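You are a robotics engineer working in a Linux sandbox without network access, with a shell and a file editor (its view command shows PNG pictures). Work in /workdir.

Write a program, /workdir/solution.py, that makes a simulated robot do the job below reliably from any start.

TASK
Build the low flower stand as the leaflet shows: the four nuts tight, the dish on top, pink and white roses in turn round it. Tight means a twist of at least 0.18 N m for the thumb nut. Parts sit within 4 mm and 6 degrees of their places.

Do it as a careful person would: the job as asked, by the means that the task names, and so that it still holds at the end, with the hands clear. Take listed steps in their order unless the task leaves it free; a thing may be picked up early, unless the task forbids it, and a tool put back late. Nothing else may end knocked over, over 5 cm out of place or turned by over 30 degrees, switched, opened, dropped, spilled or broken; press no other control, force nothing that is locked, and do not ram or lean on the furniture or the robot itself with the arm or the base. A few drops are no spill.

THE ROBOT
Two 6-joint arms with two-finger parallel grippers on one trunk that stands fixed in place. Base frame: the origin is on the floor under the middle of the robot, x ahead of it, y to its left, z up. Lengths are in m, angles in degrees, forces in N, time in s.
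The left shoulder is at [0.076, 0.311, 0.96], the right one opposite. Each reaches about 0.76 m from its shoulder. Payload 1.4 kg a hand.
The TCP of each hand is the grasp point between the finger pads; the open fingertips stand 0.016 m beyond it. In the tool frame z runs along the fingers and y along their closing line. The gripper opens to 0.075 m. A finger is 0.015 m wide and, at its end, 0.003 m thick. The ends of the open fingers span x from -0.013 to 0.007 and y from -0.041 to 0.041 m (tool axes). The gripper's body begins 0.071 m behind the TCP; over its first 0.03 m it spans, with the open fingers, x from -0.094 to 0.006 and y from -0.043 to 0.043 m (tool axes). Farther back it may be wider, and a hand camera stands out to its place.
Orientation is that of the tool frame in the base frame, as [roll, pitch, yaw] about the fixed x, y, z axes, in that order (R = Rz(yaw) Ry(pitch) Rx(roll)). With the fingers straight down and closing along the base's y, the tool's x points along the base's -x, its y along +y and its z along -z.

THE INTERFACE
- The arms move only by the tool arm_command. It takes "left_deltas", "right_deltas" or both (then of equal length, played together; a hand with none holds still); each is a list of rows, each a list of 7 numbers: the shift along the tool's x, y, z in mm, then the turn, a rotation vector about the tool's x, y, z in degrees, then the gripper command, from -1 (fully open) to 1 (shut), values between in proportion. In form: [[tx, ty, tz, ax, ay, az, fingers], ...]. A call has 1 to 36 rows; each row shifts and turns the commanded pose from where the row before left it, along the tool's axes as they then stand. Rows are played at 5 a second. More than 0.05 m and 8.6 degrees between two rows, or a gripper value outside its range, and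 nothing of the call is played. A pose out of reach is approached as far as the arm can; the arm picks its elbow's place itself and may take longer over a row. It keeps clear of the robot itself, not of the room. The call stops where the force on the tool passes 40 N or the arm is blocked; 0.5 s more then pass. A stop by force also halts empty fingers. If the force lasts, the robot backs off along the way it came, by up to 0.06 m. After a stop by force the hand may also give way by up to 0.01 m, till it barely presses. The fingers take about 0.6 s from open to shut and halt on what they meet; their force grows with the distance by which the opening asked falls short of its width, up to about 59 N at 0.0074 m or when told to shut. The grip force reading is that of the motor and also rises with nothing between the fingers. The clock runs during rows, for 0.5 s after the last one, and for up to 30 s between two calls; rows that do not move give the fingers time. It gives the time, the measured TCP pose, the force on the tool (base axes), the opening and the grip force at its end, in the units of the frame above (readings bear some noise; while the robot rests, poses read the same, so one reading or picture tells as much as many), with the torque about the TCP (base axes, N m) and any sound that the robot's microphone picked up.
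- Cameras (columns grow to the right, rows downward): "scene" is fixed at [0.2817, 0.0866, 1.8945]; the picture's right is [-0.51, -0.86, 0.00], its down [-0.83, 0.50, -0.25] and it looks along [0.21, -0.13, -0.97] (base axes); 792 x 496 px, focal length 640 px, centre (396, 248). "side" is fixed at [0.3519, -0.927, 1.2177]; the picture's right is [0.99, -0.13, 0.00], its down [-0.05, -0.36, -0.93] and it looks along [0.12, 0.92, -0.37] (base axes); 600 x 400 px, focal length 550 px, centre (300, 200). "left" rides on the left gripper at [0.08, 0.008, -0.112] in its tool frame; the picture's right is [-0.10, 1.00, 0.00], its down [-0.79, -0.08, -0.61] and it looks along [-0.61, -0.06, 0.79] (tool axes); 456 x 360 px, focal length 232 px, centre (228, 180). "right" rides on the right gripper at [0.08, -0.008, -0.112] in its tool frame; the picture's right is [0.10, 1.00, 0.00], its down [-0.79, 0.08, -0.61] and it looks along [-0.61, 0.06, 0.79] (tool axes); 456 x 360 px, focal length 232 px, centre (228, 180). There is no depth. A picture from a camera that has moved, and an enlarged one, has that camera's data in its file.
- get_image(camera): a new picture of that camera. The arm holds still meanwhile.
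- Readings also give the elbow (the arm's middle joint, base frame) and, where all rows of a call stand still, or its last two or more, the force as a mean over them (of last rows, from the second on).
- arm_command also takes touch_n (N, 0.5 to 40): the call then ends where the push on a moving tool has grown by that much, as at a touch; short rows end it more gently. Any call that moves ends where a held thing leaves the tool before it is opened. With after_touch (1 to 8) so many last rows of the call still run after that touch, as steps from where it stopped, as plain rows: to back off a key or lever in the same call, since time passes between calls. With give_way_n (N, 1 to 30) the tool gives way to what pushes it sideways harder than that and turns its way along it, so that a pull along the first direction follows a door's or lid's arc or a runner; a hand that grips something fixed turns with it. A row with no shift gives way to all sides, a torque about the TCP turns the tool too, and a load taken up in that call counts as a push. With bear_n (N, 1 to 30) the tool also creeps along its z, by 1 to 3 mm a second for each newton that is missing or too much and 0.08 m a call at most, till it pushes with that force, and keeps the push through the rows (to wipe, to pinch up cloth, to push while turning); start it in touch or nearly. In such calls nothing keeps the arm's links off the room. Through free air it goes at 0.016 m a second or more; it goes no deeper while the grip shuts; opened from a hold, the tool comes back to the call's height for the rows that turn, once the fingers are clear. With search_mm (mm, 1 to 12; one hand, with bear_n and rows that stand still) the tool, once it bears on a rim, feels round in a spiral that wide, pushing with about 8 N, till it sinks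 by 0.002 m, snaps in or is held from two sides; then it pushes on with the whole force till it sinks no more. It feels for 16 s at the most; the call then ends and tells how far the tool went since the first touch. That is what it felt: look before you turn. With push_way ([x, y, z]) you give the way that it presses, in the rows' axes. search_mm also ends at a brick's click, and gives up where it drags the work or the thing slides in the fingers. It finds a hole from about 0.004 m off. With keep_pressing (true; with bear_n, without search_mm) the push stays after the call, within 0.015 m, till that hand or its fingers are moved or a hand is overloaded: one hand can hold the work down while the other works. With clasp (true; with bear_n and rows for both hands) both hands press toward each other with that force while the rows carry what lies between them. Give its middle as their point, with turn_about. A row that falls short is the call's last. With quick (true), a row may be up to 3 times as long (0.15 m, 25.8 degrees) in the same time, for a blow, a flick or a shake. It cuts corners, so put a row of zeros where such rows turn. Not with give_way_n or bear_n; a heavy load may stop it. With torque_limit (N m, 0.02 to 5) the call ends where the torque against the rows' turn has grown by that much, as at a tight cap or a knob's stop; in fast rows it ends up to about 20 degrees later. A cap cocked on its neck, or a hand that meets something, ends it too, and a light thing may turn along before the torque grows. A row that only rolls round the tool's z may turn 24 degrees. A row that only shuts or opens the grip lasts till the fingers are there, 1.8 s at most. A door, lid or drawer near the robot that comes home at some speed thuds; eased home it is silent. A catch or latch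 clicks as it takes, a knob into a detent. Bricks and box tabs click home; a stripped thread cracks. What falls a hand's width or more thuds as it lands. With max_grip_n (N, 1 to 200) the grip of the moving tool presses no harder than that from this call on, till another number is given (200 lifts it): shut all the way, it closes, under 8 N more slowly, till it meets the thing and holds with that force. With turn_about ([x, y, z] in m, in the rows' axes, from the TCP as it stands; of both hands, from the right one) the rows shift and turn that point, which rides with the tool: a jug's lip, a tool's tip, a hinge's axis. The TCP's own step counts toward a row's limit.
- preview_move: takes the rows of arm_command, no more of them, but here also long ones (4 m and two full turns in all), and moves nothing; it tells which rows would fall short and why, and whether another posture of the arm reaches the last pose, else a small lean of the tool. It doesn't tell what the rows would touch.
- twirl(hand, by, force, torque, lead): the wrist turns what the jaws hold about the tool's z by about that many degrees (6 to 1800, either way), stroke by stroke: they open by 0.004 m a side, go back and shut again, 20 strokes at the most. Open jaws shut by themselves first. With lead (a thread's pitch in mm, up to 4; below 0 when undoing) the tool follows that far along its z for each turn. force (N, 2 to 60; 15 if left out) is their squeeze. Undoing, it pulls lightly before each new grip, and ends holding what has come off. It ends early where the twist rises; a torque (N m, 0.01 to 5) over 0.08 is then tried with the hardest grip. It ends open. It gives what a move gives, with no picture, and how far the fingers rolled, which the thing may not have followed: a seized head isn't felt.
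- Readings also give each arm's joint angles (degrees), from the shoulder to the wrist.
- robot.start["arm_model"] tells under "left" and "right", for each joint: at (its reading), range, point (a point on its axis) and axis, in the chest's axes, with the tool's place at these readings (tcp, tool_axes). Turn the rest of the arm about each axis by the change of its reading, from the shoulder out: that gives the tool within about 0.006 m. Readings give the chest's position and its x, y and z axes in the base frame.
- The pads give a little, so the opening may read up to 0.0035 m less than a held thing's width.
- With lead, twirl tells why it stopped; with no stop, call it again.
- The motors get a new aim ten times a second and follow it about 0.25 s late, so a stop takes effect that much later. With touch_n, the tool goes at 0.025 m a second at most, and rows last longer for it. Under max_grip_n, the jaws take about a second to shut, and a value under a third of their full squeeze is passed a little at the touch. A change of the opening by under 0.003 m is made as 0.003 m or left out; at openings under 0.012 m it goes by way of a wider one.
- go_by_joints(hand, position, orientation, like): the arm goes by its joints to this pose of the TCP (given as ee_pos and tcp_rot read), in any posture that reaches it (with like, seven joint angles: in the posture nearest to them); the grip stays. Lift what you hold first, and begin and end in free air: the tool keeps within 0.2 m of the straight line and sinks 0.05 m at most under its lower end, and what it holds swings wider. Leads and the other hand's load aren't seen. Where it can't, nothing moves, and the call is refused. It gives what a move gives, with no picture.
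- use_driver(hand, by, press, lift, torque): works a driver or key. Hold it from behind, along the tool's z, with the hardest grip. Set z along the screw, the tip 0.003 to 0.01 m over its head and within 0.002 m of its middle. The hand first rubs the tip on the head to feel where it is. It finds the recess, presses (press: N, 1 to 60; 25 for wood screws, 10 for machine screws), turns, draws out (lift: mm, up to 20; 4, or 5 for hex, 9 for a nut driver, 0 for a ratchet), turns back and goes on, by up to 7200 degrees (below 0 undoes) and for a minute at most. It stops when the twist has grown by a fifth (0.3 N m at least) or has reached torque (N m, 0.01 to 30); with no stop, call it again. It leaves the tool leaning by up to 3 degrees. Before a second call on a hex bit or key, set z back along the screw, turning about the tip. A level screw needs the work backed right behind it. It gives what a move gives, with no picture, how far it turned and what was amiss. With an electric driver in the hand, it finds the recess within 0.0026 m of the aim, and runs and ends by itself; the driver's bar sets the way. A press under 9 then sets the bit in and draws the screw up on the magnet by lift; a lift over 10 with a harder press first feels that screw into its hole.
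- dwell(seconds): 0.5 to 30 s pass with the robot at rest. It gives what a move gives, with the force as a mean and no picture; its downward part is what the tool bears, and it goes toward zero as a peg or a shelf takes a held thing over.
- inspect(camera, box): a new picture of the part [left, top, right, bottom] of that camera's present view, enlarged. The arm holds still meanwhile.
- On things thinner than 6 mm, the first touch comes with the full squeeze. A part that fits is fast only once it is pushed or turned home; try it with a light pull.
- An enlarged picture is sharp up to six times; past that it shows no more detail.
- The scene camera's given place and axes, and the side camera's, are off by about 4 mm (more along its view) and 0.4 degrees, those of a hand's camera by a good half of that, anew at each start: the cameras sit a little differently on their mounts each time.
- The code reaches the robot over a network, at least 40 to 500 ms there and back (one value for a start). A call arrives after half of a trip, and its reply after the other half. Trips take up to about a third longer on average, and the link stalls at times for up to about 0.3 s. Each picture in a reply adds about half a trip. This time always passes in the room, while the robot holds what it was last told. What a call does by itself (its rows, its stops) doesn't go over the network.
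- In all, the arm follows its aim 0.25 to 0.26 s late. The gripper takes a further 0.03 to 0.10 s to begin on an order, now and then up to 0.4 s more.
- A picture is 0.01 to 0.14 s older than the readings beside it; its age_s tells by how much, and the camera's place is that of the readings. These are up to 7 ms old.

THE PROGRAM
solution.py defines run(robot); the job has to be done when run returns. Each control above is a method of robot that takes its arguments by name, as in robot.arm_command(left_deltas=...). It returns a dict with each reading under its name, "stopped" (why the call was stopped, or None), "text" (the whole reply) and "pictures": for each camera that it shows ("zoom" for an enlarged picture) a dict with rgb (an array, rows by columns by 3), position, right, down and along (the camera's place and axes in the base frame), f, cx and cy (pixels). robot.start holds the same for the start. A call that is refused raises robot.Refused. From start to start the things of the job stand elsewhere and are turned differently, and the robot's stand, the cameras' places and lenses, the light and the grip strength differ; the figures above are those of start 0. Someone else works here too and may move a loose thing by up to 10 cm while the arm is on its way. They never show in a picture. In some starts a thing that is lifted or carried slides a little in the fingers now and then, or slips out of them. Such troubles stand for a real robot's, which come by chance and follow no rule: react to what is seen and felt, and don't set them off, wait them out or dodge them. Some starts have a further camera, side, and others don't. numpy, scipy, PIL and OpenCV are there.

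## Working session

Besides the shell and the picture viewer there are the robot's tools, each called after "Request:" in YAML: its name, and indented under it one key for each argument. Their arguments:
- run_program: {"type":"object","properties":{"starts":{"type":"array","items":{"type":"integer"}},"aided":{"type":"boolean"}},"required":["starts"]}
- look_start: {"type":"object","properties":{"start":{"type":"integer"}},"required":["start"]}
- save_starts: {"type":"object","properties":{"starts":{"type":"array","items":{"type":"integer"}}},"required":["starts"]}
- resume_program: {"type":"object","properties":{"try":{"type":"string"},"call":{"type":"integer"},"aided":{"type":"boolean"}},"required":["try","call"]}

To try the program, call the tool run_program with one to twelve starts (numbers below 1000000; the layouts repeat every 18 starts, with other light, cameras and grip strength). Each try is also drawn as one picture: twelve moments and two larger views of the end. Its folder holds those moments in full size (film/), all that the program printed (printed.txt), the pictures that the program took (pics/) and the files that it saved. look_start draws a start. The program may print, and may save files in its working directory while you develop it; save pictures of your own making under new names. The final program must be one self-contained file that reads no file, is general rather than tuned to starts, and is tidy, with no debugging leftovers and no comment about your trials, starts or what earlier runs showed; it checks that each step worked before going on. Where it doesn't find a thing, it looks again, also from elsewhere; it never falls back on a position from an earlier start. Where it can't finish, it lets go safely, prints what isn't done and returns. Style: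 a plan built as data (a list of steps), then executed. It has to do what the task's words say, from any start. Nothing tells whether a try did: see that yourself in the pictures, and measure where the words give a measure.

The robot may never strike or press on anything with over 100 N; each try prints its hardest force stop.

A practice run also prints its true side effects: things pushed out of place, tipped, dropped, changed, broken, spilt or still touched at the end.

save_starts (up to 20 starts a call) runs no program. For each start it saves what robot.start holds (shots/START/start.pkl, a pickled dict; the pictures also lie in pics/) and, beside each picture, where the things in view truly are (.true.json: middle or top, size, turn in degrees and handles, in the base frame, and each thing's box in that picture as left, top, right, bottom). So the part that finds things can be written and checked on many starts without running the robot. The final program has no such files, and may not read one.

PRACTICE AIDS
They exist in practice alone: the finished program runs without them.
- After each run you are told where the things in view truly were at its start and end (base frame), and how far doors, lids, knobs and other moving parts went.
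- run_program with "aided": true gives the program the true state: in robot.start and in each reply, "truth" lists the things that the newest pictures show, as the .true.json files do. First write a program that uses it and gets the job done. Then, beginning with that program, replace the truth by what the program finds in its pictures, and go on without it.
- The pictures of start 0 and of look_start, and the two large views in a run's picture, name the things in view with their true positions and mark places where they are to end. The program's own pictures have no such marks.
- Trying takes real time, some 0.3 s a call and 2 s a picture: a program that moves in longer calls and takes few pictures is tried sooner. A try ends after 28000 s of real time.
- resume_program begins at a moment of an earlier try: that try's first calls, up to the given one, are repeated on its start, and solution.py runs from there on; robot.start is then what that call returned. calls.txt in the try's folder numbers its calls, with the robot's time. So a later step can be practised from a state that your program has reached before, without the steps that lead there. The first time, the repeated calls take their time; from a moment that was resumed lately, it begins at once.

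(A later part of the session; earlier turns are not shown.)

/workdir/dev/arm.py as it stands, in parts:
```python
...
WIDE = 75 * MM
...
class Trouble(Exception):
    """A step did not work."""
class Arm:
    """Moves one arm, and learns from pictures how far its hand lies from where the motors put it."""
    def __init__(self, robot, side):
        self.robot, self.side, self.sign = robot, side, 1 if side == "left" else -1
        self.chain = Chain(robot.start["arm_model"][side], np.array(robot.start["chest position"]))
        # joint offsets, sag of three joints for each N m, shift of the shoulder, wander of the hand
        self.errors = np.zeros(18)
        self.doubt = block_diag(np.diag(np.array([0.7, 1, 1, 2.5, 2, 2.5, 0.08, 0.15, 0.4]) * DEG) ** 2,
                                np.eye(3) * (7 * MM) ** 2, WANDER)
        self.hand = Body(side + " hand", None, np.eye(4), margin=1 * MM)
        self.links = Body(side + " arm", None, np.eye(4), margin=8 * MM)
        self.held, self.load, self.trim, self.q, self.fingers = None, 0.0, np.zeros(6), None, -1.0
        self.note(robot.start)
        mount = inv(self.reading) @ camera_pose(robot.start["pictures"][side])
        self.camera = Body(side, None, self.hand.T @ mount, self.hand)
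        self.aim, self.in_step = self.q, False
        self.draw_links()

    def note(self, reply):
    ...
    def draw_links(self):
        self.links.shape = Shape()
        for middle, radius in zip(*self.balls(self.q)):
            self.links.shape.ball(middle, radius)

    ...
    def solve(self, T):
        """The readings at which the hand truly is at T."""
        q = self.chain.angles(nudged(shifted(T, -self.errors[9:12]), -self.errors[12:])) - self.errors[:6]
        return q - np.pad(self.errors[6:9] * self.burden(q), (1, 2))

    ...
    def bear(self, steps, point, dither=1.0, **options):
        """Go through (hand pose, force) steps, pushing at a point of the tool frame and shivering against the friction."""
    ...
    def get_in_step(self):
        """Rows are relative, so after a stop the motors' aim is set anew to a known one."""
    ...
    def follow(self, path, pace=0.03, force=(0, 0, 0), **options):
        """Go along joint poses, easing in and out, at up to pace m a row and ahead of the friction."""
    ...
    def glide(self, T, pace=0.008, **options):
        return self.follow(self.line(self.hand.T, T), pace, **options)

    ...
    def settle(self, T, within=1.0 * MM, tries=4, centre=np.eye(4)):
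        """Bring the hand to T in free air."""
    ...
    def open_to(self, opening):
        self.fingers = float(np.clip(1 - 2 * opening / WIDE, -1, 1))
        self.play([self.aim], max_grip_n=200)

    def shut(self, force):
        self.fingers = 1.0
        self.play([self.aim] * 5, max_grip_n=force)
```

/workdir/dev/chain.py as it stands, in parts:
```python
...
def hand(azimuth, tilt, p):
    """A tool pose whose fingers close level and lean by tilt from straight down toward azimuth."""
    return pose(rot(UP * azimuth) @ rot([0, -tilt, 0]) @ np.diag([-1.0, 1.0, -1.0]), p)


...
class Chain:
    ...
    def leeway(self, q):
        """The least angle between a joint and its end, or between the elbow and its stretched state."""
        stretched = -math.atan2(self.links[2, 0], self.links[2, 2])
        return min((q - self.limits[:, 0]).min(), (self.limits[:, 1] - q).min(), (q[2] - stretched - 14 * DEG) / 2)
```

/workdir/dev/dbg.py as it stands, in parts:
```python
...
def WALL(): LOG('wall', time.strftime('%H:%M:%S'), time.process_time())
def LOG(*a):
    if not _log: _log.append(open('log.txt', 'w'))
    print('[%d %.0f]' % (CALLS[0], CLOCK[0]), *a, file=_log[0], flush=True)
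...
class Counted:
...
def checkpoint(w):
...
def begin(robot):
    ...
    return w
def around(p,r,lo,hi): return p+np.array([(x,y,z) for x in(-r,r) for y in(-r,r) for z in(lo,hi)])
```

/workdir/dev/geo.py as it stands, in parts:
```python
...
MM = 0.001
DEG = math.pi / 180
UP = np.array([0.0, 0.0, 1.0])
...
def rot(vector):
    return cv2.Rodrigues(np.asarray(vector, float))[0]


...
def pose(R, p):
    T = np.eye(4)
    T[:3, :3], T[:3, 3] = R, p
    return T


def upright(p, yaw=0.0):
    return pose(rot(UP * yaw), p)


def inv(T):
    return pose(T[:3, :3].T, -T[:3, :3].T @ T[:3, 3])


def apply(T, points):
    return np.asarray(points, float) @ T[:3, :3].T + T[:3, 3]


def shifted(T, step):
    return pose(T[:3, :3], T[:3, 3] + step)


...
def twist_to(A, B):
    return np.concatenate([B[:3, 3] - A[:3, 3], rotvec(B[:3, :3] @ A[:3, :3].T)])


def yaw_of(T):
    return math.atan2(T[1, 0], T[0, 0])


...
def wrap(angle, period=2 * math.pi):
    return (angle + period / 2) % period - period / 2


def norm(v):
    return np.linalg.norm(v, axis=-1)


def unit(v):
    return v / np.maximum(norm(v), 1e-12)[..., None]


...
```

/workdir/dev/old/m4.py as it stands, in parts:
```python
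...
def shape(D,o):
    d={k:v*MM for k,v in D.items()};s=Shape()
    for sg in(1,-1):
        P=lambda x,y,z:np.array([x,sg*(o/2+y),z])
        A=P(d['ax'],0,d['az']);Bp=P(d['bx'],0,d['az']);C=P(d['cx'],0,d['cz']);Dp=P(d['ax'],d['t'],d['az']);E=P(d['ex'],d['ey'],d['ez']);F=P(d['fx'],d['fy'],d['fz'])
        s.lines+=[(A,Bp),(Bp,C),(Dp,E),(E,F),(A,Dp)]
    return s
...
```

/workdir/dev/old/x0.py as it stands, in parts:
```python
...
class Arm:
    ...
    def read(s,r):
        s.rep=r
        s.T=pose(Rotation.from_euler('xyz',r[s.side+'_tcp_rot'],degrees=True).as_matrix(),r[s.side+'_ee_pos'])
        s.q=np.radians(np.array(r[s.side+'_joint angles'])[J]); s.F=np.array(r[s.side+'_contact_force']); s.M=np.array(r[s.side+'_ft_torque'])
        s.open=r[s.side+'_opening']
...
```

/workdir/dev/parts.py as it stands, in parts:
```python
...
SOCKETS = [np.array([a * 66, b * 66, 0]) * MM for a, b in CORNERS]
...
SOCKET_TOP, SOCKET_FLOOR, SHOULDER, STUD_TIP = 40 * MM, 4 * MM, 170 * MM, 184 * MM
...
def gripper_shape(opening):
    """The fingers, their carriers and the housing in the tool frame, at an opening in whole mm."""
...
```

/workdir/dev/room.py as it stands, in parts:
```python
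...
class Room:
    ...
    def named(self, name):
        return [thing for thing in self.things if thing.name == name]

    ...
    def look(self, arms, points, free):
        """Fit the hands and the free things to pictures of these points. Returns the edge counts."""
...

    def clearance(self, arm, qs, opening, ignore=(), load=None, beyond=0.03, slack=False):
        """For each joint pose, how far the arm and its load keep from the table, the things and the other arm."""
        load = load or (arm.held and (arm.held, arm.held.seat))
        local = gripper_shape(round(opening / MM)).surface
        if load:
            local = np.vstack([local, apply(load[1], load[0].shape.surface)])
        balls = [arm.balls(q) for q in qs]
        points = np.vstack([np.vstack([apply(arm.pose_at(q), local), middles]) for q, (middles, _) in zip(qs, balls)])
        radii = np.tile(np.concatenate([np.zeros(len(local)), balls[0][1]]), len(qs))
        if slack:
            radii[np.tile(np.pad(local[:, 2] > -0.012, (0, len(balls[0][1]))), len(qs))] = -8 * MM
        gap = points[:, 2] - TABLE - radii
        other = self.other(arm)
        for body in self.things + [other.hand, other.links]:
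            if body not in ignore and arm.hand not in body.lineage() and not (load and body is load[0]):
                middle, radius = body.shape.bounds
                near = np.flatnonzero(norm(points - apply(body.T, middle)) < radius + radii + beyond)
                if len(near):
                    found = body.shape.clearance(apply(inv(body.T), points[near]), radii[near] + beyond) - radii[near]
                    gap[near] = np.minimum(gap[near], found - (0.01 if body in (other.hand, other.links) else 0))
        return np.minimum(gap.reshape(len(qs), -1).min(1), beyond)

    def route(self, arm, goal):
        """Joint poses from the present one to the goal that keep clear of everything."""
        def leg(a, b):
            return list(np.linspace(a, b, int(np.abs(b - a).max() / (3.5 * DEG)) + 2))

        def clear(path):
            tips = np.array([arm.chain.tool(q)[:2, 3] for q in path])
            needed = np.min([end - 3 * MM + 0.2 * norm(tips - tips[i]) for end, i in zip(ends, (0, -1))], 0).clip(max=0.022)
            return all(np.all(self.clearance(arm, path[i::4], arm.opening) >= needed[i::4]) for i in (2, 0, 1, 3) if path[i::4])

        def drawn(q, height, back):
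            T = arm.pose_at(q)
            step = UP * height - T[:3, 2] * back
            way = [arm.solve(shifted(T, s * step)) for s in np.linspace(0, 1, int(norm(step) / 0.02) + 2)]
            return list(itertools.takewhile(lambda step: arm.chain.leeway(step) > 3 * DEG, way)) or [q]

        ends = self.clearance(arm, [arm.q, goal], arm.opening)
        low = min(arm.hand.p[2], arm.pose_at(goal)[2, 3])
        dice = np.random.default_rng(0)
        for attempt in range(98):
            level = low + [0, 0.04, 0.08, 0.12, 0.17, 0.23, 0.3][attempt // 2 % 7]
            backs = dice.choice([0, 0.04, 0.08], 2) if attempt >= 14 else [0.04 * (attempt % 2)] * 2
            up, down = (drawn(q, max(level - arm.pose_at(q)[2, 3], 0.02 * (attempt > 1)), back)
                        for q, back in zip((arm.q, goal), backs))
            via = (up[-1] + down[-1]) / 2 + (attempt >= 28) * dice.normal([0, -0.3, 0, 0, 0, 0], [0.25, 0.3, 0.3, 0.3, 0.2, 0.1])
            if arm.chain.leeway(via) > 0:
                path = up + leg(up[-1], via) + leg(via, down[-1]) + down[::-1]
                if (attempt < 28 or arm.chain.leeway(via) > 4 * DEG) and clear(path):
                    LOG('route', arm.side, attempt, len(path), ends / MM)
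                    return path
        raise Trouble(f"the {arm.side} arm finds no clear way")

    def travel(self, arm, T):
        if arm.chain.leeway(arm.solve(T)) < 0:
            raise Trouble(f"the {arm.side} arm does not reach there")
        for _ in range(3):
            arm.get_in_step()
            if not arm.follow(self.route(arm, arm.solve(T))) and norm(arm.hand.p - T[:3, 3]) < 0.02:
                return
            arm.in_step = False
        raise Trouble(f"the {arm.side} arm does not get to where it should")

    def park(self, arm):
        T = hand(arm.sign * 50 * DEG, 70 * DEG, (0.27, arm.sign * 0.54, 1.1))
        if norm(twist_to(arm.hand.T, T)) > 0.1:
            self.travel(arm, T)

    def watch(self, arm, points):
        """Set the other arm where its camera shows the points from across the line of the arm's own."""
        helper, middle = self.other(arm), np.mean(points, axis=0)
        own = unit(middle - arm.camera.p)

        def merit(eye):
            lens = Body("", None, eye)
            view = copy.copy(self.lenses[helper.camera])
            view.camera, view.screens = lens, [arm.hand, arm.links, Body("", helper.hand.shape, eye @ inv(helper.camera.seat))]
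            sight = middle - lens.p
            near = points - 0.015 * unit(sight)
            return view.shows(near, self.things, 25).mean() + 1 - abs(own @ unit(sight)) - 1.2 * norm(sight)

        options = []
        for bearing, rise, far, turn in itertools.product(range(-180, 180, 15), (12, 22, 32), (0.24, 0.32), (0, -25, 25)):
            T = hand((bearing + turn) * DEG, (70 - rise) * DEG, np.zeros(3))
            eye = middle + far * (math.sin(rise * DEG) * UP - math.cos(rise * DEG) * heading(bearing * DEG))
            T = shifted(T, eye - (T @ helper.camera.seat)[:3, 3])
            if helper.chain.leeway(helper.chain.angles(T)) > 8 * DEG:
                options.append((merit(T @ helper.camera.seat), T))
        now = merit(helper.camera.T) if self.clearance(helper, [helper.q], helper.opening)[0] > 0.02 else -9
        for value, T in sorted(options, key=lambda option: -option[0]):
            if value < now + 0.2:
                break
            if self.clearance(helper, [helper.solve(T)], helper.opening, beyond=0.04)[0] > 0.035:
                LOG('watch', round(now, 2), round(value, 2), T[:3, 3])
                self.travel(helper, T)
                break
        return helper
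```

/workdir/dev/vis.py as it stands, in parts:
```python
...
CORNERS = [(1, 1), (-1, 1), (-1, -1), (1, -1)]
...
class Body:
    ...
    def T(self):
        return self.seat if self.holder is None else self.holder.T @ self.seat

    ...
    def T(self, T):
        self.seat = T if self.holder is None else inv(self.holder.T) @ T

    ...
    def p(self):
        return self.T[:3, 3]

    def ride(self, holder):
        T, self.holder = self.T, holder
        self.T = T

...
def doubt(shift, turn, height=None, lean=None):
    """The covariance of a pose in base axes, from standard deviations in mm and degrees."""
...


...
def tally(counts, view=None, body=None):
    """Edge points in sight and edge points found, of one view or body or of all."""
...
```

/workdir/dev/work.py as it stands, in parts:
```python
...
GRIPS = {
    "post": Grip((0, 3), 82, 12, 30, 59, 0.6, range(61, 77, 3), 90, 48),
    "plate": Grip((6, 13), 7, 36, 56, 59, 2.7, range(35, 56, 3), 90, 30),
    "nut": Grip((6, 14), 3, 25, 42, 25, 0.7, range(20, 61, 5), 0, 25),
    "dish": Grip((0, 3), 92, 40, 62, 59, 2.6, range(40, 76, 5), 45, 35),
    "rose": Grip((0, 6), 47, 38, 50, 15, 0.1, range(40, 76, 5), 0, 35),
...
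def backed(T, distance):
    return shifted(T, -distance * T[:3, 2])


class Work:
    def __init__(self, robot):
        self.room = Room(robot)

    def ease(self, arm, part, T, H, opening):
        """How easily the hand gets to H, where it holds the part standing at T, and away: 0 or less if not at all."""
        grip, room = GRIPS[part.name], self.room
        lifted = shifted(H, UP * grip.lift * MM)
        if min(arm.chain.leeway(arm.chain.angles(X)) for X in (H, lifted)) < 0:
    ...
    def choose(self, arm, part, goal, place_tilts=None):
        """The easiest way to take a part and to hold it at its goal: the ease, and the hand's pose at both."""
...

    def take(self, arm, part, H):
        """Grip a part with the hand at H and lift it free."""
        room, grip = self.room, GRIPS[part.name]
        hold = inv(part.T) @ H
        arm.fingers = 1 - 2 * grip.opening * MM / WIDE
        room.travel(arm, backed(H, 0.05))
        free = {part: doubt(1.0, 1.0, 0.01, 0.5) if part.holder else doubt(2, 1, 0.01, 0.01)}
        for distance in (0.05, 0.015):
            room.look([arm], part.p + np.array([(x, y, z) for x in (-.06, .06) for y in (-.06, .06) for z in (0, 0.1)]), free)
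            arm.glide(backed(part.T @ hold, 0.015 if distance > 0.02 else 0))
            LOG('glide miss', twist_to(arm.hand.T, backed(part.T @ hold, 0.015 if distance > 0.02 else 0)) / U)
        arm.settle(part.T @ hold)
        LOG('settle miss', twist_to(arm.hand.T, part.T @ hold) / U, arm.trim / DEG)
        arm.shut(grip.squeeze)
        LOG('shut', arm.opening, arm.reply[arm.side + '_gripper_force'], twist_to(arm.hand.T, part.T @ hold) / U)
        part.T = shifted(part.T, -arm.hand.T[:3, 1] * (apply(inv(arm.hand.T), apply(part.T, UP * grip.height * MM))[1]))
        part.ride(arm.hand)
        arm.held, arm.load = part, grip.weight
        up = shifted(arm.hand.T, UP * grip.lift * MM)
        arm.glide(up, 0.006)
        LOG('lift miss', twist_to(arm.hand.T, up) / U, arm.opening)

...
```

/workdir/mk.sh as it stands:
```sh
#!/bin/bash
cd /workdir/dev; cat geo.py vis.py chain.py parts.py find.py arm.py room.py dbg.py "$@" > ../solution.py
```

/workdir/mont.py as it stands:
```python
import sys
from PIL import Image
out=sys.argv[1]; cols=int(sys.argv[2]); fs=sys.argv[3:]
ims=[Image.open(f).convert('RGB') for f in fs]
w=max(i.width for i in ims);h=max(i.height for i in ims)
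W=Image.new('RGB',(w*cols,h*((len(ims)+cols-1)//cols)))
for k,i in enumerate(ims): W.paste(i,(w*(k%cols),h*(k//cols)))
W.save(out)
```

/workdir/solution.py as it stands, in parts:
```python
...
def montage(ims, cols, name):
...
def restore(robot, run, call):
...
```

```bash
cd /workdir
python3 - <<'E'
s=open('dev/room.py').read()
a=s.index('    def travel(');b=s.index('    def park(')
s=s[:a]+'''    def travel(self, arm, T):
        """Take the hand to T by a clear way, for which the other arm makes room if need be."""
        if arm.chain.leeway(arm.solve(T)) < 0:
            raise Trouble(f"the {arm.side} arm does not reach there")
        other = self.other(arm)
        for _ in range(4):
            arm.get_in_step()
            path = self.route(arm, arm.solve(T))
            if path is None and not other.held and not self.parked(other):
                self.park(other)
            elif path is None:
                break
            elif not arm.follow(path) and norm(arm.hand.p - T[:3, 3]) < 0.02:
                return
            else:
                arm.in_step = False
        raise Trouble(f"the {arm.side} arm finds no clear way")

    def parked(self, arm):
        return norm(twist_to(arm.hand.T, arm.rest)) < 0.1

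    def park(self, arm):
        if not self.parked(arm):
            self.travel(arm, arm.rest)

'''+s[s.index('    def watch('):]
s=s.replace('''                    return path
        raise Trouble(f"the {arm.side} arm finds no clear way")
''','''                    return path
        return None
''').replace('''keep clear of everything."""
        def leg''','''keep clear of everything, or None."""
        def leg''').replace('''        low = min(arm.hand.p[2]''','''        if ends[1] < 0:
            return None
        low = min(arm.hand.p[2]''')
s=s.replace('''            if self.clearance(helper, [helper.solve(T)], helper.opening, beyond=0.04)[0] > 0.035:
''','''            q = helper.solve(T)
            if self.clearance(helper, [q], helper.opening, beyond=0.05)[0] > 0.045 and self.route(helper, q):
''')
open('dev/room.py','w').write(s)
s=open('dev/arm.py').read()
s=s.replace('''        self.aim, self.in_step = self.q, False
        self.draw_links()
''','''        self.rest = hand(self.sign * 50 * DEG, 70 * DEG, (0.27, self.sign * 0.54, 1.1))
        self.aim, self.in_step = self.q, False
        self.draw_links()
''')
open('dev/arm.py','w').write(s)
s=open('dev/work.py').read()
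a=s.index('    def take(')
s=s[:a]+'''    def fetch(self, parts, goal):
        """Take the handiest of these parts with the handier arm. Returns the arm and the part's pose at the goal."""
        options = []
        for arm, part in sorted(itertools.product(self.room.arms, parts), key=lambda pair: norm(pair[0].chain.origin - pair[1].p)):
            options.append((*self.choose(arm, part, goal), arm, part))
            if options[-1][0] > 0.9:
                break
        ease, H, there, arm, part = max(options, key=lambda option: option[0])
        LOG('fetch', part.name, arm.side, ease, part.p)
        if ease <= 0:
            raise Trouble(f"no arm can bring a {part.name} to its place")
        end = there @ inv(H) @ part.T
        self.take(arm, part, H)
        return arm, end

    def take(self, arm, part, H):
        """Grip a part with the hand at H and lift it free."""
        room, grip = self.room, GRIPS[part.name]
        hold = inv(part.T) @ H
        arm.fingers = 1 - 2 * grip.opening * MM / WIDE
        room.travel(arm, backed(H, 0.05))
        free = {part: doubt(1.0, 1.0, 0.01, 0.5) if part.holder else doubt(2, 1, 0.01, 0.01)}
        for distance in (0.015, 0):
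            seen, found = tally(room.look([arm], around(part.p, 0.06, 0, 0.1), free), body=part)
            if found < max(10, 0.4 * seen):
                raise Trouble(f"the {part.name} is not where it was")
            arm.glide(backed(part.T @ hold, distance))
        arm.settle(part.T @ hold, 1.5 * MM)
        LOG('settle miss', twist_to(arm.hand.T, part.T @ hold) / U, arm.trim / DEG)
        arm.shut(grip.squeeze)
        LOG('shut', arm.opening, arm.reply[arm.side + '_gripper_force'], twist_to(arm.hand.T, part.T @ hold) / U)
        part.T = shifted(part.T, -arm.hand.T[:3, 1] * (apply(inv(arm.hand.T), apply(part.T, UP * grip.height * MM))[1]))
        part.ride(arm.hand)
        arm.held, arm.load = part, grip.weight
        self.check_grip(arm)
        arm.glide(shifted(arm.hand.T, UP * grip.lift * MM), 0.006)
        self.check_grip(arm)

    def check_grip(self, arm):
        if abs(arm.opening - (GRIPS[arm.held.name].width - 1) * MM) > 4 * MM:
            raise Trouble(f"the {arm.held.name} is not in the fingers")

    def sight(self, arm, points, unsure=1.0):
        """Measure the held part against the things round these points, from both hands."""
        self.check_grip(arm)
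        counts = self.room.look([arm, self.room.other(arm)], points, {arm.held: doubt(1.2 * unsure, unsure)})
        seen, found = tally(counts, body=arm.held)
        return found > max(12, 0.5 * seen)

    def carry(self, arm, T, points):
        """Bring the held part to T, with the other hand's camera on these points, and see how it lies in the fingers."""
        self.room.travel(arm, T @ inv(arm.held.seat))
        self.check_grip(arm)
        self.room.watch(arm, points)
        if not self.sight(arm, points, 2):
            raise Trouble(f"the {arm.held.name} is not seen in the fingers")

    def hover(self, arm, T, points, within):
        """Bring the held part to T, in free air, by what both hands' cameras show."""
        part = arm.held
        arm.glide(T @ inv(part.seat), 0.005)
        for _ in range(4):
            arm.settle(T @ inv(part.seat), within, 3, part.seat)
            self.sight(arm, points)
            miss = twist_to(part.T, T)
            LOG('hover', miss / U, arm.trim / DEG)
            if norm(miss[:2]) < 1.3 * within and abs(miss[2]) < 3 * MM and norm(miss[3:]) < 1 * DEG:
                break

    def press(self, arm, steps, point=(0, 0, 0)):
        """Go through (part pose, force) steps, pushing at a point of the held part."""
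        seat = arm.held.seat
        if arm.bear([(T @ inv(seat), force) for T, force in steps], apply(seat, point)):
            raise Trouble(f"the {arm.held.name} met something")

    def sink(self, arm, goal, force):
        """Let the held part down to its goal, press it home, and ease off."""
        part = arm.held
        heights = np.linspace(part.p[2] - goal[2, 3], 0, int(abs(part.p[2] - goal[2, 3]) / (3 * MM)) + 2)
        self.press(arm, [(shifted(goal, UP * z), -1.0 * UP) for z in heights] + [(goal, -force * s * UP) for s in (0.6, 1, 1, 1, 1)])
        LOG('sunk', twist_to(goal, part.T) / U)
        arm.load = 0.0
        self.press(arm, [(shifted(goal, UP * (part.p[2] - goal[2, 3])), -force * s * UP) for s in (0.6, 0.3, 0.1, 0.1, 0.1)])

    def sits(self, part, goal):
        miss = twist_to(goal, part.T)
        LOG('sits', part.name, miss / U)
        return norm(miss[:2]) < 2.5 * MM and abs(miss[2]) < 1.8 * MM and norm(miss[3:5]) < 2.5 * DEG

    def raise_to(self, arm, T):
        arm.load = GRIPS[arm.held.name].weight
        arm.glide(shifted(arm.hand.T, UP * (T[2, 3] - arm.held.p[2])), 0.005)

    def let_go(self, arm, holder):
        part, grip = arm.held, GRIPS[arm.held.name]
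        part.ride(holder)
        arm.held, arm.load = None, 0.0
        arm.open_to((grip.width + 10) * MM)
        arm.glide(backed(arm.hand.T, 0.05))

    def fit_post(self, socket):
        """Set a post's lowest corner into the socket, push it into the socket's corner, and stand it up there."""
        room, base = self.room, self.room.named("base")[0]
        place = base.T @ upright(socket + UP * SOCKET_FLOOR)
        arm, end = self.fetch([post for post in room.named("post") if post.holder is not base], place)
        post, goal = arm.held, squared(place, end, 90)
        mouth = shifted(goal, UP * (SOCKET_TOP - SOCKET_FLOOR))
        points = around(mouth[:3, 3], 0.02, -0.02, 0.06)
        self.carry(arm, shifted(mouth, UP * 0.015), points)

        def leaning(inside, lean, height):
            R = rot(np.cross(UP, unit(corner)) * lean * DEG)
            return pose(R @ mouth[:3, :3], mouth[:3, 3] + (corner * (6 - inside) + UP * height - R @ corner * 6) * MM)

        corners = sorted((mouth[:3, :3] @ (a, b, 0) for a, b in CORNERS), key=lambda way: way @ arm.hand.T[:3, 2])
        for corner in [way for way in corners if self.fits(arm, leaning(3, 10, 2))][:2] * 2:
            self.hover(arm, leaning(3, 10, 3), points, 1.5 * MM)
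            self.press(arm, [(leaning(3, 10, -1), -1.5 * s * UP) for s in (0.3, 0.6, 1, 1, 1)]
                       + [(leaning(3 - 3 * s, 10, -2), 1.3 * s * corner - 1.5 * UP) for s in (0.2, 0.4, 0.6, 0.8, 1, 1, 1, 1)]
                       + [(leaning(0, 10 - 10 * s, -3), (1.3 - 0.5 * s) * corner - (1.5 + s) * UP) for s in np.linspace(0.1, 1, 10)]
                       + [(leaning(0, 0, -5), s * corner - 2.5 * UP) for s in (0.55, 0.3, 0, 0, 0)])
            miss = twist_to(mouth, post.T)
            LOG('entered', miss / U)
            if miss[2] < -5 * MM and norm(miss[:2]) < 4.5 * MM:
                self.sink(arm, goal, 4)
                if self.sight(arm, points) and self.sits(post, goal):
                    self.let_go(arm, base)
                    post.T = goal
                    return
            self.raise_to(arm, shifted(mouth, UP * 0.012))
        raise Trouble("the post does not go into its socket")

    def fits(self, arm, T):
        """Whether the arm can hold its part at T."""
        q = arm.solve(T @ inv(arm.held.seat))
        return arm.chain.leeway(q) > 2 * DEG and self.room.clearance(arm, [q], arm.opening, load=False)[0] > 2 * MM

    def lay(self, arm, goal, holder, height, points, within):
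        """Let the held part down from that height onto its goal."""
        part = arm.held
        self.carry(arm, shifted(goal, UP * (height + 0.015)), points)
        for _ in range(4):
            self.hover(arm, shifted(goal, UP * (height + 3 * MM)), points, within)
            self.sink(arm, goal, 3)
            if self.sight(arm, points) and self.sits(part, goal):
                self.let_go(arm, holder)
                part.T = goal
                return
            self.raise_to(arm, shifted(goal, UP * (height + 0.012)))
        raise Trouble(f"the {part.name} does not go onto its place")

    def lay_plate(self):
        base = self.room.named("base")[0]
        place = base.T @ upright(UP * (SOCKET_FLOOR + SHOULDER))
        arm, end = self.fetch(self.room.named("plate"), place)
        self.lay(arm, squared(place, end, 90), base, STUD_TIP - SHOULDER, around(place[:3, 3], 0.085, -0.04, 0.03), 1.0 * MM)
'''
s=s.replace('''class Work:''','''def around(p, radius, low, high):
    return p + np.array([(a * radius, b * radius, z) for a, b in CORNERS for z in (low, high)])


def squared(place, T, period):
    """The place, turned by whole periods (degrees) to lie nearest to T."""
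    turn = yaw_of(T) - yaw_of(place)
    return place @ upright((0, 0, 0), turn - wrap(turn, period * DEG))


class Work:''')
open('dev/work.py','w').write(s)
s=open('dev/room.py').read()
s=s.replace('''        load = load or (arm.held and (arm.held, arm.held.seat))
        local = gripper_shape(round(opening / MM)).surface
        if load:
            local = np.vstack([local, apply(load[1], load[0].shape.surface)])
''','''        local = gripper_shape(round(opening / MM)).surface
        if load and arm.held:
            local = np.vstack([local, apply(arm.held.seat, arm.held.shape.surface)])
''').replace("ignore=(), load=None,","ignore=(), load=True,").replace(" and not (load and body is load[0]):",":")
open('dev/room.py','w').write(s)
s=open('dev/dbg.py').read()
s=s[:s.index('def around(')]
open('dev/dbg.py','w').write(s)
E
cat > dev/e5.py <<'E'
def run(robot):
    robot=Counted(robot);WALL()
    w=begin(robot);room=w.room;L,R=room.arms;base=room.named('base')[0]
    for s in sorted(SOCKETS,key=lambda s:-norm(apply(base.T,s)-L.chain.origin)):
        checkpoint(w)
        w.fit_post(s)
    checkpoint(w)
    w.lay_plate()
    checkpoint(w);WALL()
E
./mk.sh work.py e5.py
```

```text
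(no output)
```

Request:
run_program:
  starts: [0,9,14,16]

```text
start 0: the program crashed; ended at 77 s after 34 calls; force stops 0; side effects: frame post is still touched; picture: runs/020_start0/film.png
truly, at the start (base frame, m): gilt post middle [0.706, 0.147, 0.84], turned -105.0 degrees; gilt post middle [0.654, 0.161, 0.84], turned -105.0 degrees; gilt post middle [0.601, 0.175, 0.84], turned -105.0 degrees; gilt post middle [0.549, 0.188, 0.84], turned -105.0 degrees; gilt top plate middle [0.651, 0.359, 0.751], turned -97.0 degrees; flower dish middle [0.657, -0.215, 0.792], turned -105.0 degrees; pink silk rose middle [0.425, -0.165, 0.776], turned -79.0 degrees; white silk rose middle [0.367, -0.176, 0.776], turned -79.0 degrees; pink silk rose middle [0.437, -0.223, 0.776], turned -79.0 degrees; white silk rose middle [0.378, -0.235, 0.776], turned -79.0 degrees; pink silk rose middle [0.449, -0.282, 0.776], turned -79.0 degrees; white silk rose middle [0.39, -0.294, 0.776], turned -79.0 degrees; pink silk rose middle [0.461, -0.341, 0.776], turned -79.0 degrees; white silk rose middle [0.402, -0.353, 0.776], turned -79.0 degrees; thumb nut middle [0.398, 0.273, 0.751], turned -77.0 degrees; thumb nut middle [0.508, 0.386, 0.751], turned -116.0 degrees
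truly, at the end (base frame, m): gilt post middle [0.706, 0.147, 0.84], turned -105.0 degrees; gilt post middle [0.654, 0.161, 0.84], turned -105.0 degrees; gilt post middle [0.601, 0.175, 0.84], turned -105.0 degrees; gilt post middle [0.603, -0.067, 0.886], turned -90.0 degrees; gilt top plate middle [0.651, 0.359, 0.751], turned -97.0 degrees; flower dish middle [0.657, -0.215, 0.792], turned -105.0 degrees; pink silk rose middle [0.425, -0.165, 0.776], turned -79.0 degrees; white silk rose middle [0.367, -0.176, 0.776], turned -79.0 degrees; pink silk rose middle [0.437, -0.223, 0.776], turned -79.0 degrees; white silk rose middle [0.378, -0.235, 0.776], turned -79.0 degrees; pink silk rose middle [0.449, -0.282, 0.776], turned -79.0 degrees; white silk rose middle [0.39, -0.294, 0.776], turned -79.0 degrees; pink silk rose middle [0.461, -0.341, 0.776], turned -79.0 degrees; white silk rose middle [0.402, -0.353, 0.776], turned -79.0 degrees; thumb nut middle [0.398, 0.273, 0.751], turned -77.0 degrees; thumb nut middle [0.508, 0.386, 0.751], turned -116.0 degrees
Traceback (most recent call last):
  File "solution.py", line 1403, in run
    w.fit_post(s)
    ~~~~~~~~~~^^^
  File "solution.py", line 1357, in fit_post
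    for corner in [way for way in corners if self.fits(arm, leaning(3, 10, 2))][:2] * 2:
                                                            ~~~~~~~^^^^^^^^^^
  File "solution.py", line 1353, in leaning
    R = rot(np.cross(UP, unit(corner)) * lean * DEG)
                              ^^^^^^
NameError: cannot access free variable 'corner' where it is not associated with a value in enclosing scope

start 9: the program crashed; ended at 80 s after 34 calls; force stops 0; side effects: frame post is still touched; picture: runs/020_start9/film.png
truly, at the start (base frame, m): gilt post middle [0.615, 0.141, 0.84], turned -88.0 degrees; gilt post middle [0.561, 0.139, 0.84], turned -88.0 degrees; gilt post middle [0.507, 0.136, 0.84], turned -88.0 degrees; gilt post middle [0.453, 0.134, 0.84], turned -88.0 degrees; gilt top plate middle [0.669, 0.277, 0.751], turned -93.0 degrees; flower dish middle [0.638, -0.238, 0.792], turned -74.0 degrees; pink silk rose middle [0.443, -0.156, 0.776], turned -84.0 degrees; white silk rose middle [0.383, -0.163, 0.776], turned -84.0 degrees; pink silk rose middle [0.449, -0.216, 0.776], turned -84.0 degrees; white silk rose middle [0.39, -0.222, 0.776], turned -84.0 degrees; pink silk rose middle [0.456, -0.275, 0.776], turned -84.0 degrees; white silk rose middle [0.396, -0.282, 0.776], turned -84.0 degrees; pink silk rose middle [0.462, -0.335, 0.776], turned -84.0 degrees; white silk rose middle [0.403, -0.342, 0.776], turned -84.0 degrees; thumb nut middle [0.413, 0.228, 0.751], turned -111.0 degrees; thumb nut middle [0.374, 0.376, 0.751], turned -106.0 degrees
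truly, at the end (base frame, m): gilt post middle [0.615, 0.141, 0.84], turned -88.0 degrees; gilt post middle [0.561, 0.139, 0.84], turned -88.0 degrees; gilt post middle [0.507, 0.136, 0.84], turned -88.0 degrees; gilt post middle [0.604, -0.066, 0.884], turned -90.0 degrees; gilt top plate middle [0.669, 0.277, 0.751], turned -93.0 degrees; flower dish middle [0.638, -0.238, 0.792], turned -74.0 degrees; pink silk rose middle [0.443, -0.156, 0.776], turned -84.0 degrees; white silk rose middle [0.383, -0.163, 0.776], turned -84.0 degrees; pink silk rose middle [0.449, -0.216, 0.776], turned -84.0 degrees; white silk rose middle [0.39, -0.222, 0.776], turned -84.0 degrees; pink silk rose middle [0.456, -0.275, 0.776], turned -84.0 degrees; white silk rose middle [0.396, -0.282, 0.776], turned -84.0 degrees; pink silk rose middle [0.462, -0.335, 0.776], turned -84.0 degrees; white silk rose middle [0.403, -0.342, 0.776], turned -84.0 degrees; thumb nut middle [0.413, 0.228, 0.751], turned -111.0 degrees; thumb nut middle [0.374, 0.376, 0.751], turned -106.0 degrees
Traceback (most recent call last):
  File "solution.py", line 1403, in run
    w.fit_post(s)
    ~~~~~~~~~~^^^
  File "solution.py", line 1357, in fit_post
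    for corner in [way for way in corners if self.fits(arm, leaning(3, 10, 2))][:2] * 2:
                                                            ~~~~~~~^^^^^^^^^^
  File "solution.py", line 1353, in leaning
    R = rot(np.cross(UP, unit(corner)) * lean * DEG)
                              ^^^^^^
NameError: cannot access free variable 'corner' where it is not associated with a value in enclosing scope

start 14: the program crashed; ended at 79 s after 32 calls; force stops 0; side effects: frame post is still touched; picture: runs/020_start14/film.png
truly, at the start (base frame, m): gilt post middle [0.527, 0.225, 0.84], turned -49.0 degrees; gilt post middle [0.487, 0.189, 0.84], turned -49.0 degrees; gilt post middle [0.446, 0.153, 0.84], turned -49.0 degrees; gilt post middle [0.405, 0.118, 0.84], turned -49.0 degrees; gilt top plate middle [0.436, 0.355, 0.751], turned -56.0 degrees; flower dish middle [0.727, -0.112, 0.792], turned -20.0 degrees; pink silk rose middle [0.528, -0.166, 0.776], turned -35.0 degrees; white silk rose middle [0.494, -0.215, 0.776], turned -35.0 degrees; pink silk rose middle [0.577, -0.2, 0.776], turned -35.0 degrees; white silk rose middle [0.543, -0.25, 0.776], turned -35.0 degrees; pink silk rose middle [0.627, -0.234, 0.776], turned -35.0 degrees; white silk rose middle [0.593, -0.284, 0.776], turned -35.0 degrees; pink silk rose middle [0.676, -0.268, 0.776], turned -35.0 degrees; white silk rose middle [0.642, -0.318, 0.776], turned -35.0 degrees; thumb nut middle [0.32, 0.114, 0.751], turned -40.0 degrees; thumb nut middle [0.252, 0.178, 0.751], turned -35.0 degrees
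truly, at the end (base frame, m): gilt post middle [0.528, 0.224, 0.84], turned -49.0 degrees; gilt post middle [0.491, 0.188, 0.84], turned -49.0 degrees; gilt post middle [0.447, 0.153, 0.84], turned -49.0 degrees; gilt post middle [0.406, 0.117, 0.84], turned -49.0 degrees; gilt top plate middle [0.436, 0.355, 0.751], turned -56.0 degrees; flower dish middle [0.727, -0.112, 0.792], turned -20.0 degrees; pink silk rose middle [0.528, -0.166, 0.776], turned -35.0 degrees; white silk rose middle [0.494, -0.215, 0.776], turned -35.0 degrees; pink silk rose middle [0.577, -0.2, 0.776], turned -35.0 degrees; white silk rose middle [0.543, -0.25, 0.776], turned -35.0 degrees; pink silk rose middle [0.627, -0.234, 0.776], turned -35.0 degrees; white silk rose middle [0.593, -0.284, 0.776], turned -35.0 degrees; pink silk rose middle [0.676, -0.268, 0.776], turned -35.0 degrees; white silk rose middle [0.642, -0.318, 0.776], turned -35.0 degrees; thumb nut middle [0.32, 0.114, 0.751], turned -40.0 degrees; thumb nut middle [0.252, 0.178, 0.751], turned -35.0 degrees
Traceback (most recent call last):
  File "solution.py", line 1403, in run
    w.fit_post(s)
    ~~~~~~~~~~^^^
  File "solution.py", line 1346, in fit_post
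    arm, end = self.fetch([post for post in room.named("post") if post.holder is not base], place)
               ~~~~~~~~~~^^^^^^^^^^^^^^^^^^^^^^^^^^^^^^^^^^^^^^^^^^^^^^^^^^^^^^^^^^^^^^^^^^^^^^^^^
  File "solution.py", line 1254, in fetch
    self.take(arm, part, H)
    ~~~~~~~~~^^^^^^^^^^^^^^
  File "solution.py", line 1276, in take
    self.check_grip(arm)
    ~~~~~~~~~~~~~~~^^^^^
  File "solution.py", line 1282, in check_grip
    raise Trouble(f"the {arm.held.name} is not in the fingers")
<run_path>.Trouble: the post is not in the fingers

start 16: the program crashed; ended at 74 s after 34 calls; force stops 0; side effects: frame post is still touched; picture: runs/020_start16/film.png
truly, at the start (base frame, m): gilt post middle [0.701, 0.221, 0.84], turned -85.0 degrees; gilt post middle [0.647, 0.216, 0.84], turned -85.0 degrees; gilt post middle [0.594, 0.211, 0.84], turned -85.0 degrees; gilt post middle [0.54, 0.206, 0.84], turned -85.0 degrees; gilt top plate middle [0.648, 0.366, 0.751], turned -102.0 degrees; flower dish middle [0.65, -0.13, 0.792], turned -89.0 degrees; pink silk rose middle [0.495, -0.113, 0.776], turned -110.0 degrees; white silk rose middle [0.438, -0.092, 0.776], turned -110.0 degrees; pink silk rose middle [0.474, -0.169, 0.776], turned -110.0 degrees; white silk rose middle [0.417, -0.148, 0.776], turned -110.0 degrees; pink silk rose middle [0.453, -0.225, 0.776], turned -110.0 degrees; white silk rose middle [0.397, -0.204, 0.776], turned -110.0 degrees; pink silk rose middle [0.432, -0.281, 0.776], turned -110.0 degrees; white silk rose middle [0.376, -0.26, 0.776], turned -110.0 degrees; thumb nut middle [0.394, 0.371, 0.751], turned -127.0 degrees; thumb nut middle [0.458, 0.405, 0.751], turned -60.0 degrees
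truly, at the end (base frame, m): gilt post middle [0.701, 0.221, 0.84], turned -85.0 degrees; gilt post middle [0.647, 0.216, 0.84], turned -85.0 degrees; gilt post middle [0.594, 0.211, 0.84], turned -85.0 degrees; gilt post middle [0.608, -0.015, 0.886], turned -90.0 degrees; gilt top plate middle [0.648, 0.366, 0.751], turned -102.0 degrees; flower dish middle [0.65, -0.13, 0.792], turned -89.0 degrees; pink silk rose middle [0.495, -0.113, 0.776], turned -110.0 degrees; white silk rose middle [0.438, -0.092, 0.776], turned -110.0 degrees; pink silk rose middle [0.474, -0.169, 0.776], turned -110.0 degrees; white silk rose middle [0.417, -0.148, 0.776], turned -110.0 degrees; pink silk rose middle [0.453, -0.225, 0.776], turned -110.0 degrees; white silk rose middle [0.397, -0.204, 0.776], turned -110.0 degrees; pink silk rose middle [0.432, -0.281, 0.776], turned -110.0 degrees; white silk rose middle [0.376, -0.26, 0.776], turned -110.0 degrees; thumb nut middle [0.394, 0.371, 0.751], turned -127.0 degrees; thumb nut middle [0.458, 0.405, 0.751], turned -60.0 degrees
Traceback (most recent call last):
  File "solution.py", line 1403, in run
    w.fit_post(s)
    ~~~~~~~~~~^^^
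  File "solution.py", line 1357, in fit_post
    for corner in [way for way in corners if self.fits(arm, leaning(3, 10, 2))][:2] * 2:
                                                            ~~~~~~~^^^^^^^^^^
  File "solution.py", line 1353, in leaning
    R = rot(np.cross(UP, unit(corner)) * lean * DEG)
                              ^^^^^^
NameError: cannot access free variable 'corner' where it is not associated with a value in enclosing scope
```

```bash
cd /workdir; for d in runs/020*; do echo $d; grep -e fetch -e '!!' -e entered -e sits -e text -e wall $d/log.txt | cut -c1-200 | tr -s ' '; done
```

```text
runs/020_start0
[0 0] wall 06:07:38 0.442073942
[23 47] fetch post left 1.0563657899827483 [0.54 0.18 0.75]
runs/020_start14
[0 0] wall 06:07:36 0.369747447
[23 53] fetch post left 0.9638612328412235 [0.49 0.18 0.75]
runs/020_start16
[0 0] wall 06:07:37 0.397627618
[23 46] fetch post left 1.091451786921177 [0.53 0.21 0.75]
runs/020_start9
[0 0] wall 06:07:36 0.396998634
[23 50] fetch post left 1.0674382750957938 [0.45 0.13 0.75]
```

```bash
cd /workdir; grep -v -e route -e find runs/020_start14/log.txt | cut -c1-250 | tr -s ' '; ls runs/020_start14/d*; python3 mont.py /tmp/m.jpg 2 runs/020_start14/d004* runs/020_start14/d005*
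```

```text
[0 0] wall 06:07:36 0.369747447
[3 7] fingers left 111 111 [ 0.32 -1.56 -1.77 -0.15 -0.02 0.13]
[6 13] fingers right 110 107 [-1.78 -1.5 1.25 -0.07 -0.04 0.04]
[13 13] survey [('dish', (377, 326)), ('base', (1170, 1116)), ('plate', (695, 614)), ('rose rack', (319, 250)), ('post rack', (537, 524)), ('nut', (111, 38)), ('nut', (66, 23)), ('nut', (68, 55)), ('nut', (68, 18))] [-0.76 -3.38 3.05]
[15 27] lock left 618 345 [-1.2 -0.95 4.96 -2.57 -1.65 3.67]
[17 31] lock left 427 282 [ 2.16 -0.1 -2.5 0.31 0.45 1. ]
[20 42] lock right 389 353 [-2.91 -7.67 -3.78 0.05 1.71 -1.45]
[22 46] lock right 512 439 [-0.66 -1.73 -1.21 -0.11 0.13 -0.14]
[23 53] CHECKPOINT
[23 53] fetch post left 0.9638612328412235 [0.49 0.18 0.75]
[25 60] lock left 765 248 [ 4.28 0.28 -3.14 0.06 0.47 0.57]
[25 60] look [('post', [(109, 64)], array([-1.23, -1.05, -0. , 0.3 , -0.35, -0.37]))]
[27 63] lock left 756 254 [-1. 0.22 -0.05 0.07 0.74 0.05]
[27 63] look [('post', [(70, 40)], array([ 0.37, 0.28, -0. , -0.29, 0.33, -0.05]))]
[28 66] settle [ 1.09 -2.61 3.44 -0.29 -0.88 -0.78]
[29 70] settle [ 2.64 -2.89 5.56 -0.29 -1.37 -0.6 ]
[30 73] settle [ 0.42 -1.61 1.12 -0.06 -0.13 -0.37]
[31 77] settle [ 0.8 -0.03 0.24 -0.03 0.02 -0.24]
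[31 77] settle miss [ 0.8 -0.03 0.24 -0.03 0.02 -0.24] [-0.21 -0.12 -0.25 -0.32 -0.39 0.16]
[32 79] shut 0.0 38.0 [ 1.28 0.34 0.46 -0.05 -0.11 -0.07]
runs/020_start14/d001_fingers.jpg
runs/020_start14/d002_fingers.jpg
runs/020_start14/d003_survey.jpg
runs/020_start14/d004_look.jpg
runs/020_start14/d005_look.jpg
```

View /tmp/m.jpg

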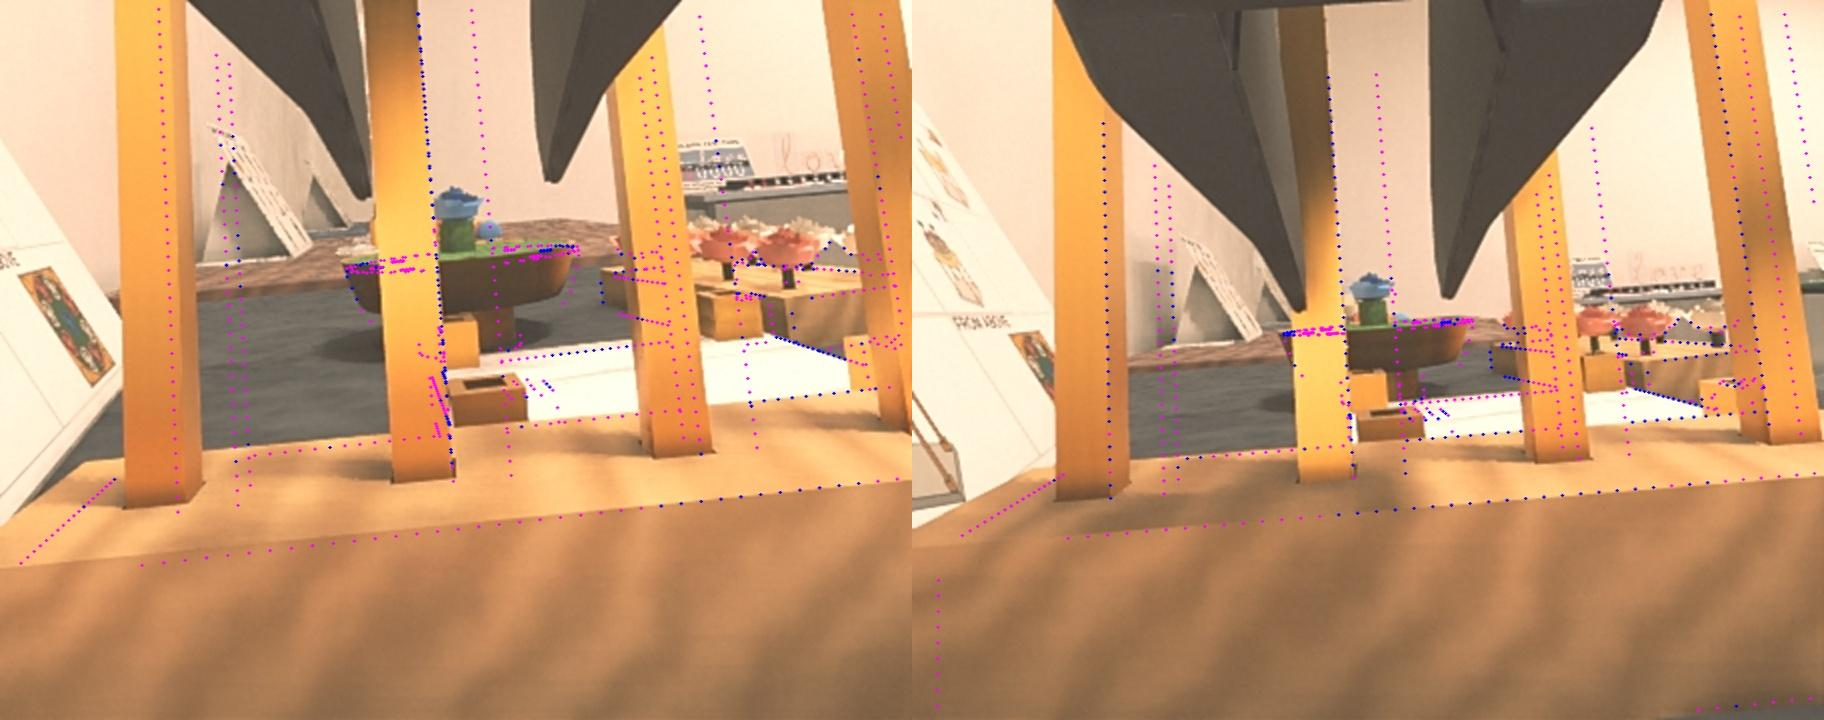

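```bash
cd /workdir; export OMP_NUM_THREADS=1; ls runs/020_start14/pics | tr '\n' ' '; cat runs/020_start14/pics/*14*left*.json 2>/dev/null | head -c 600; cat > /tmp/t.py <<'E'
import runpy,os,json,glob
os.chdir('/tmp')
g=runpy.run_path('/workdir/solution.py'); globals().update(g)
w=restore(None,'020_start14',23);room=w.room;L,R=room.arms
print(L.errors[:9]/DEG,L.errors[9:12]/MM);print(R.errors[:9]/DEG,R.errors[9:12]/MM)
for t in room.things:
    if not t.holder: print(t.name,(t.p/MM).round(),round(yaw_of(t.T)/DEG,1))
E
python3 /tmp/t.py
```

```text
000_left.json 000_left.png 000_right.json 000_right.png 000_scene.json 000_scene.png 000_side.json 000_side.png 004_zoom.json 004_zoom.png 008_zoom.json 008_zoom.png 009_scene.json 009_scene.png 010_zoom.json 010_zoom.png 011_zoom.json 011_zoom.png 012_zoom.json 012_zoom.png 013_zoom.json 013_zoom.png 015_zoom.json 015_zoom.png 016_zoom.json 016_zoom.png 019_left.json 019_left.png 021_left.json 021_left.png 025_right.json 025_right.png 028_right.json 028_right.png 033_zoom.json 033_zoom.png 035_zoom.json 035_zoom.png [ 0.75 -0.84 -0.54 -0.56 -0.48 -3.95  0.01  0.05  0.3 ] [-1.86 -0.82 -0.18]
[-0.57  0.14  0.25  0.8  -0.12  0.97  0.01  0.08  0.23] [ 2.02 -4.89  2.69]
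dish [ 725. -120.  740.] -20.6
base [522.  21. 740.] -45.2
plate [436. 347. 740.] 33.4
rose rack [ 583. -250.  740.] -34.8
post rack [465. 164. 740.] 41.0
nut [308. 166. 740.] -0.6
nut [282. 308. 740.] 0.0
nut [319. 107. 740.] -0.1
nut [249. 174. 740.] -0.0
```

```bash
cd /workdir; export OMP_NUM_THREADS=1; cat > /tmp/t.py <<'E'
import runpy,os,json,glob
os.chdir('/tmp')
g=runpy.run_path('/workdir/solution.py'); globals().update(g)
w=restore(None,'020_start14',23);room=w.room;L,R=room.arms
def pic(n):
    f=glob.glob('/workdir/runs/020_start14/pics/%03d_*.png'%n)[0];j=json.load(open(f[:-3]+'json'));j['rgb']=cv2.imread(f)[:,:,::-1];return j
print({k:v for k,v in pic(19).items() if k!='rgb'})
a=cv2.imread('/workdir/runs/020_start14/pics/009_scene.png')
ims=[cv2.resize(a,(912,571))]
for n in (19,21): ims.append(cv2.resize(pic(n)['rgb'][::-1,::-1,::-1],None,fx=1.5,fy=1.5))
ims.append(cv2.imread('/workdir/runs/020_start14/pics/016_zoom.png'))
montage(ims,2,'/tmp/m.jpg')
E
python3 /tmp/t.py
```

```text
{'position': [0.241, 0.2658, 1.1155], 'right': [0.0876, 0.9953, 0.0415], 'down': [0.463, -0.0776, 0.8829], 'along': [0.882, -0.0582, -0.4677], 'f': 232.3, 'cx': 228.0, 'cy': 180.0, 'age_s': 0.02}
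```

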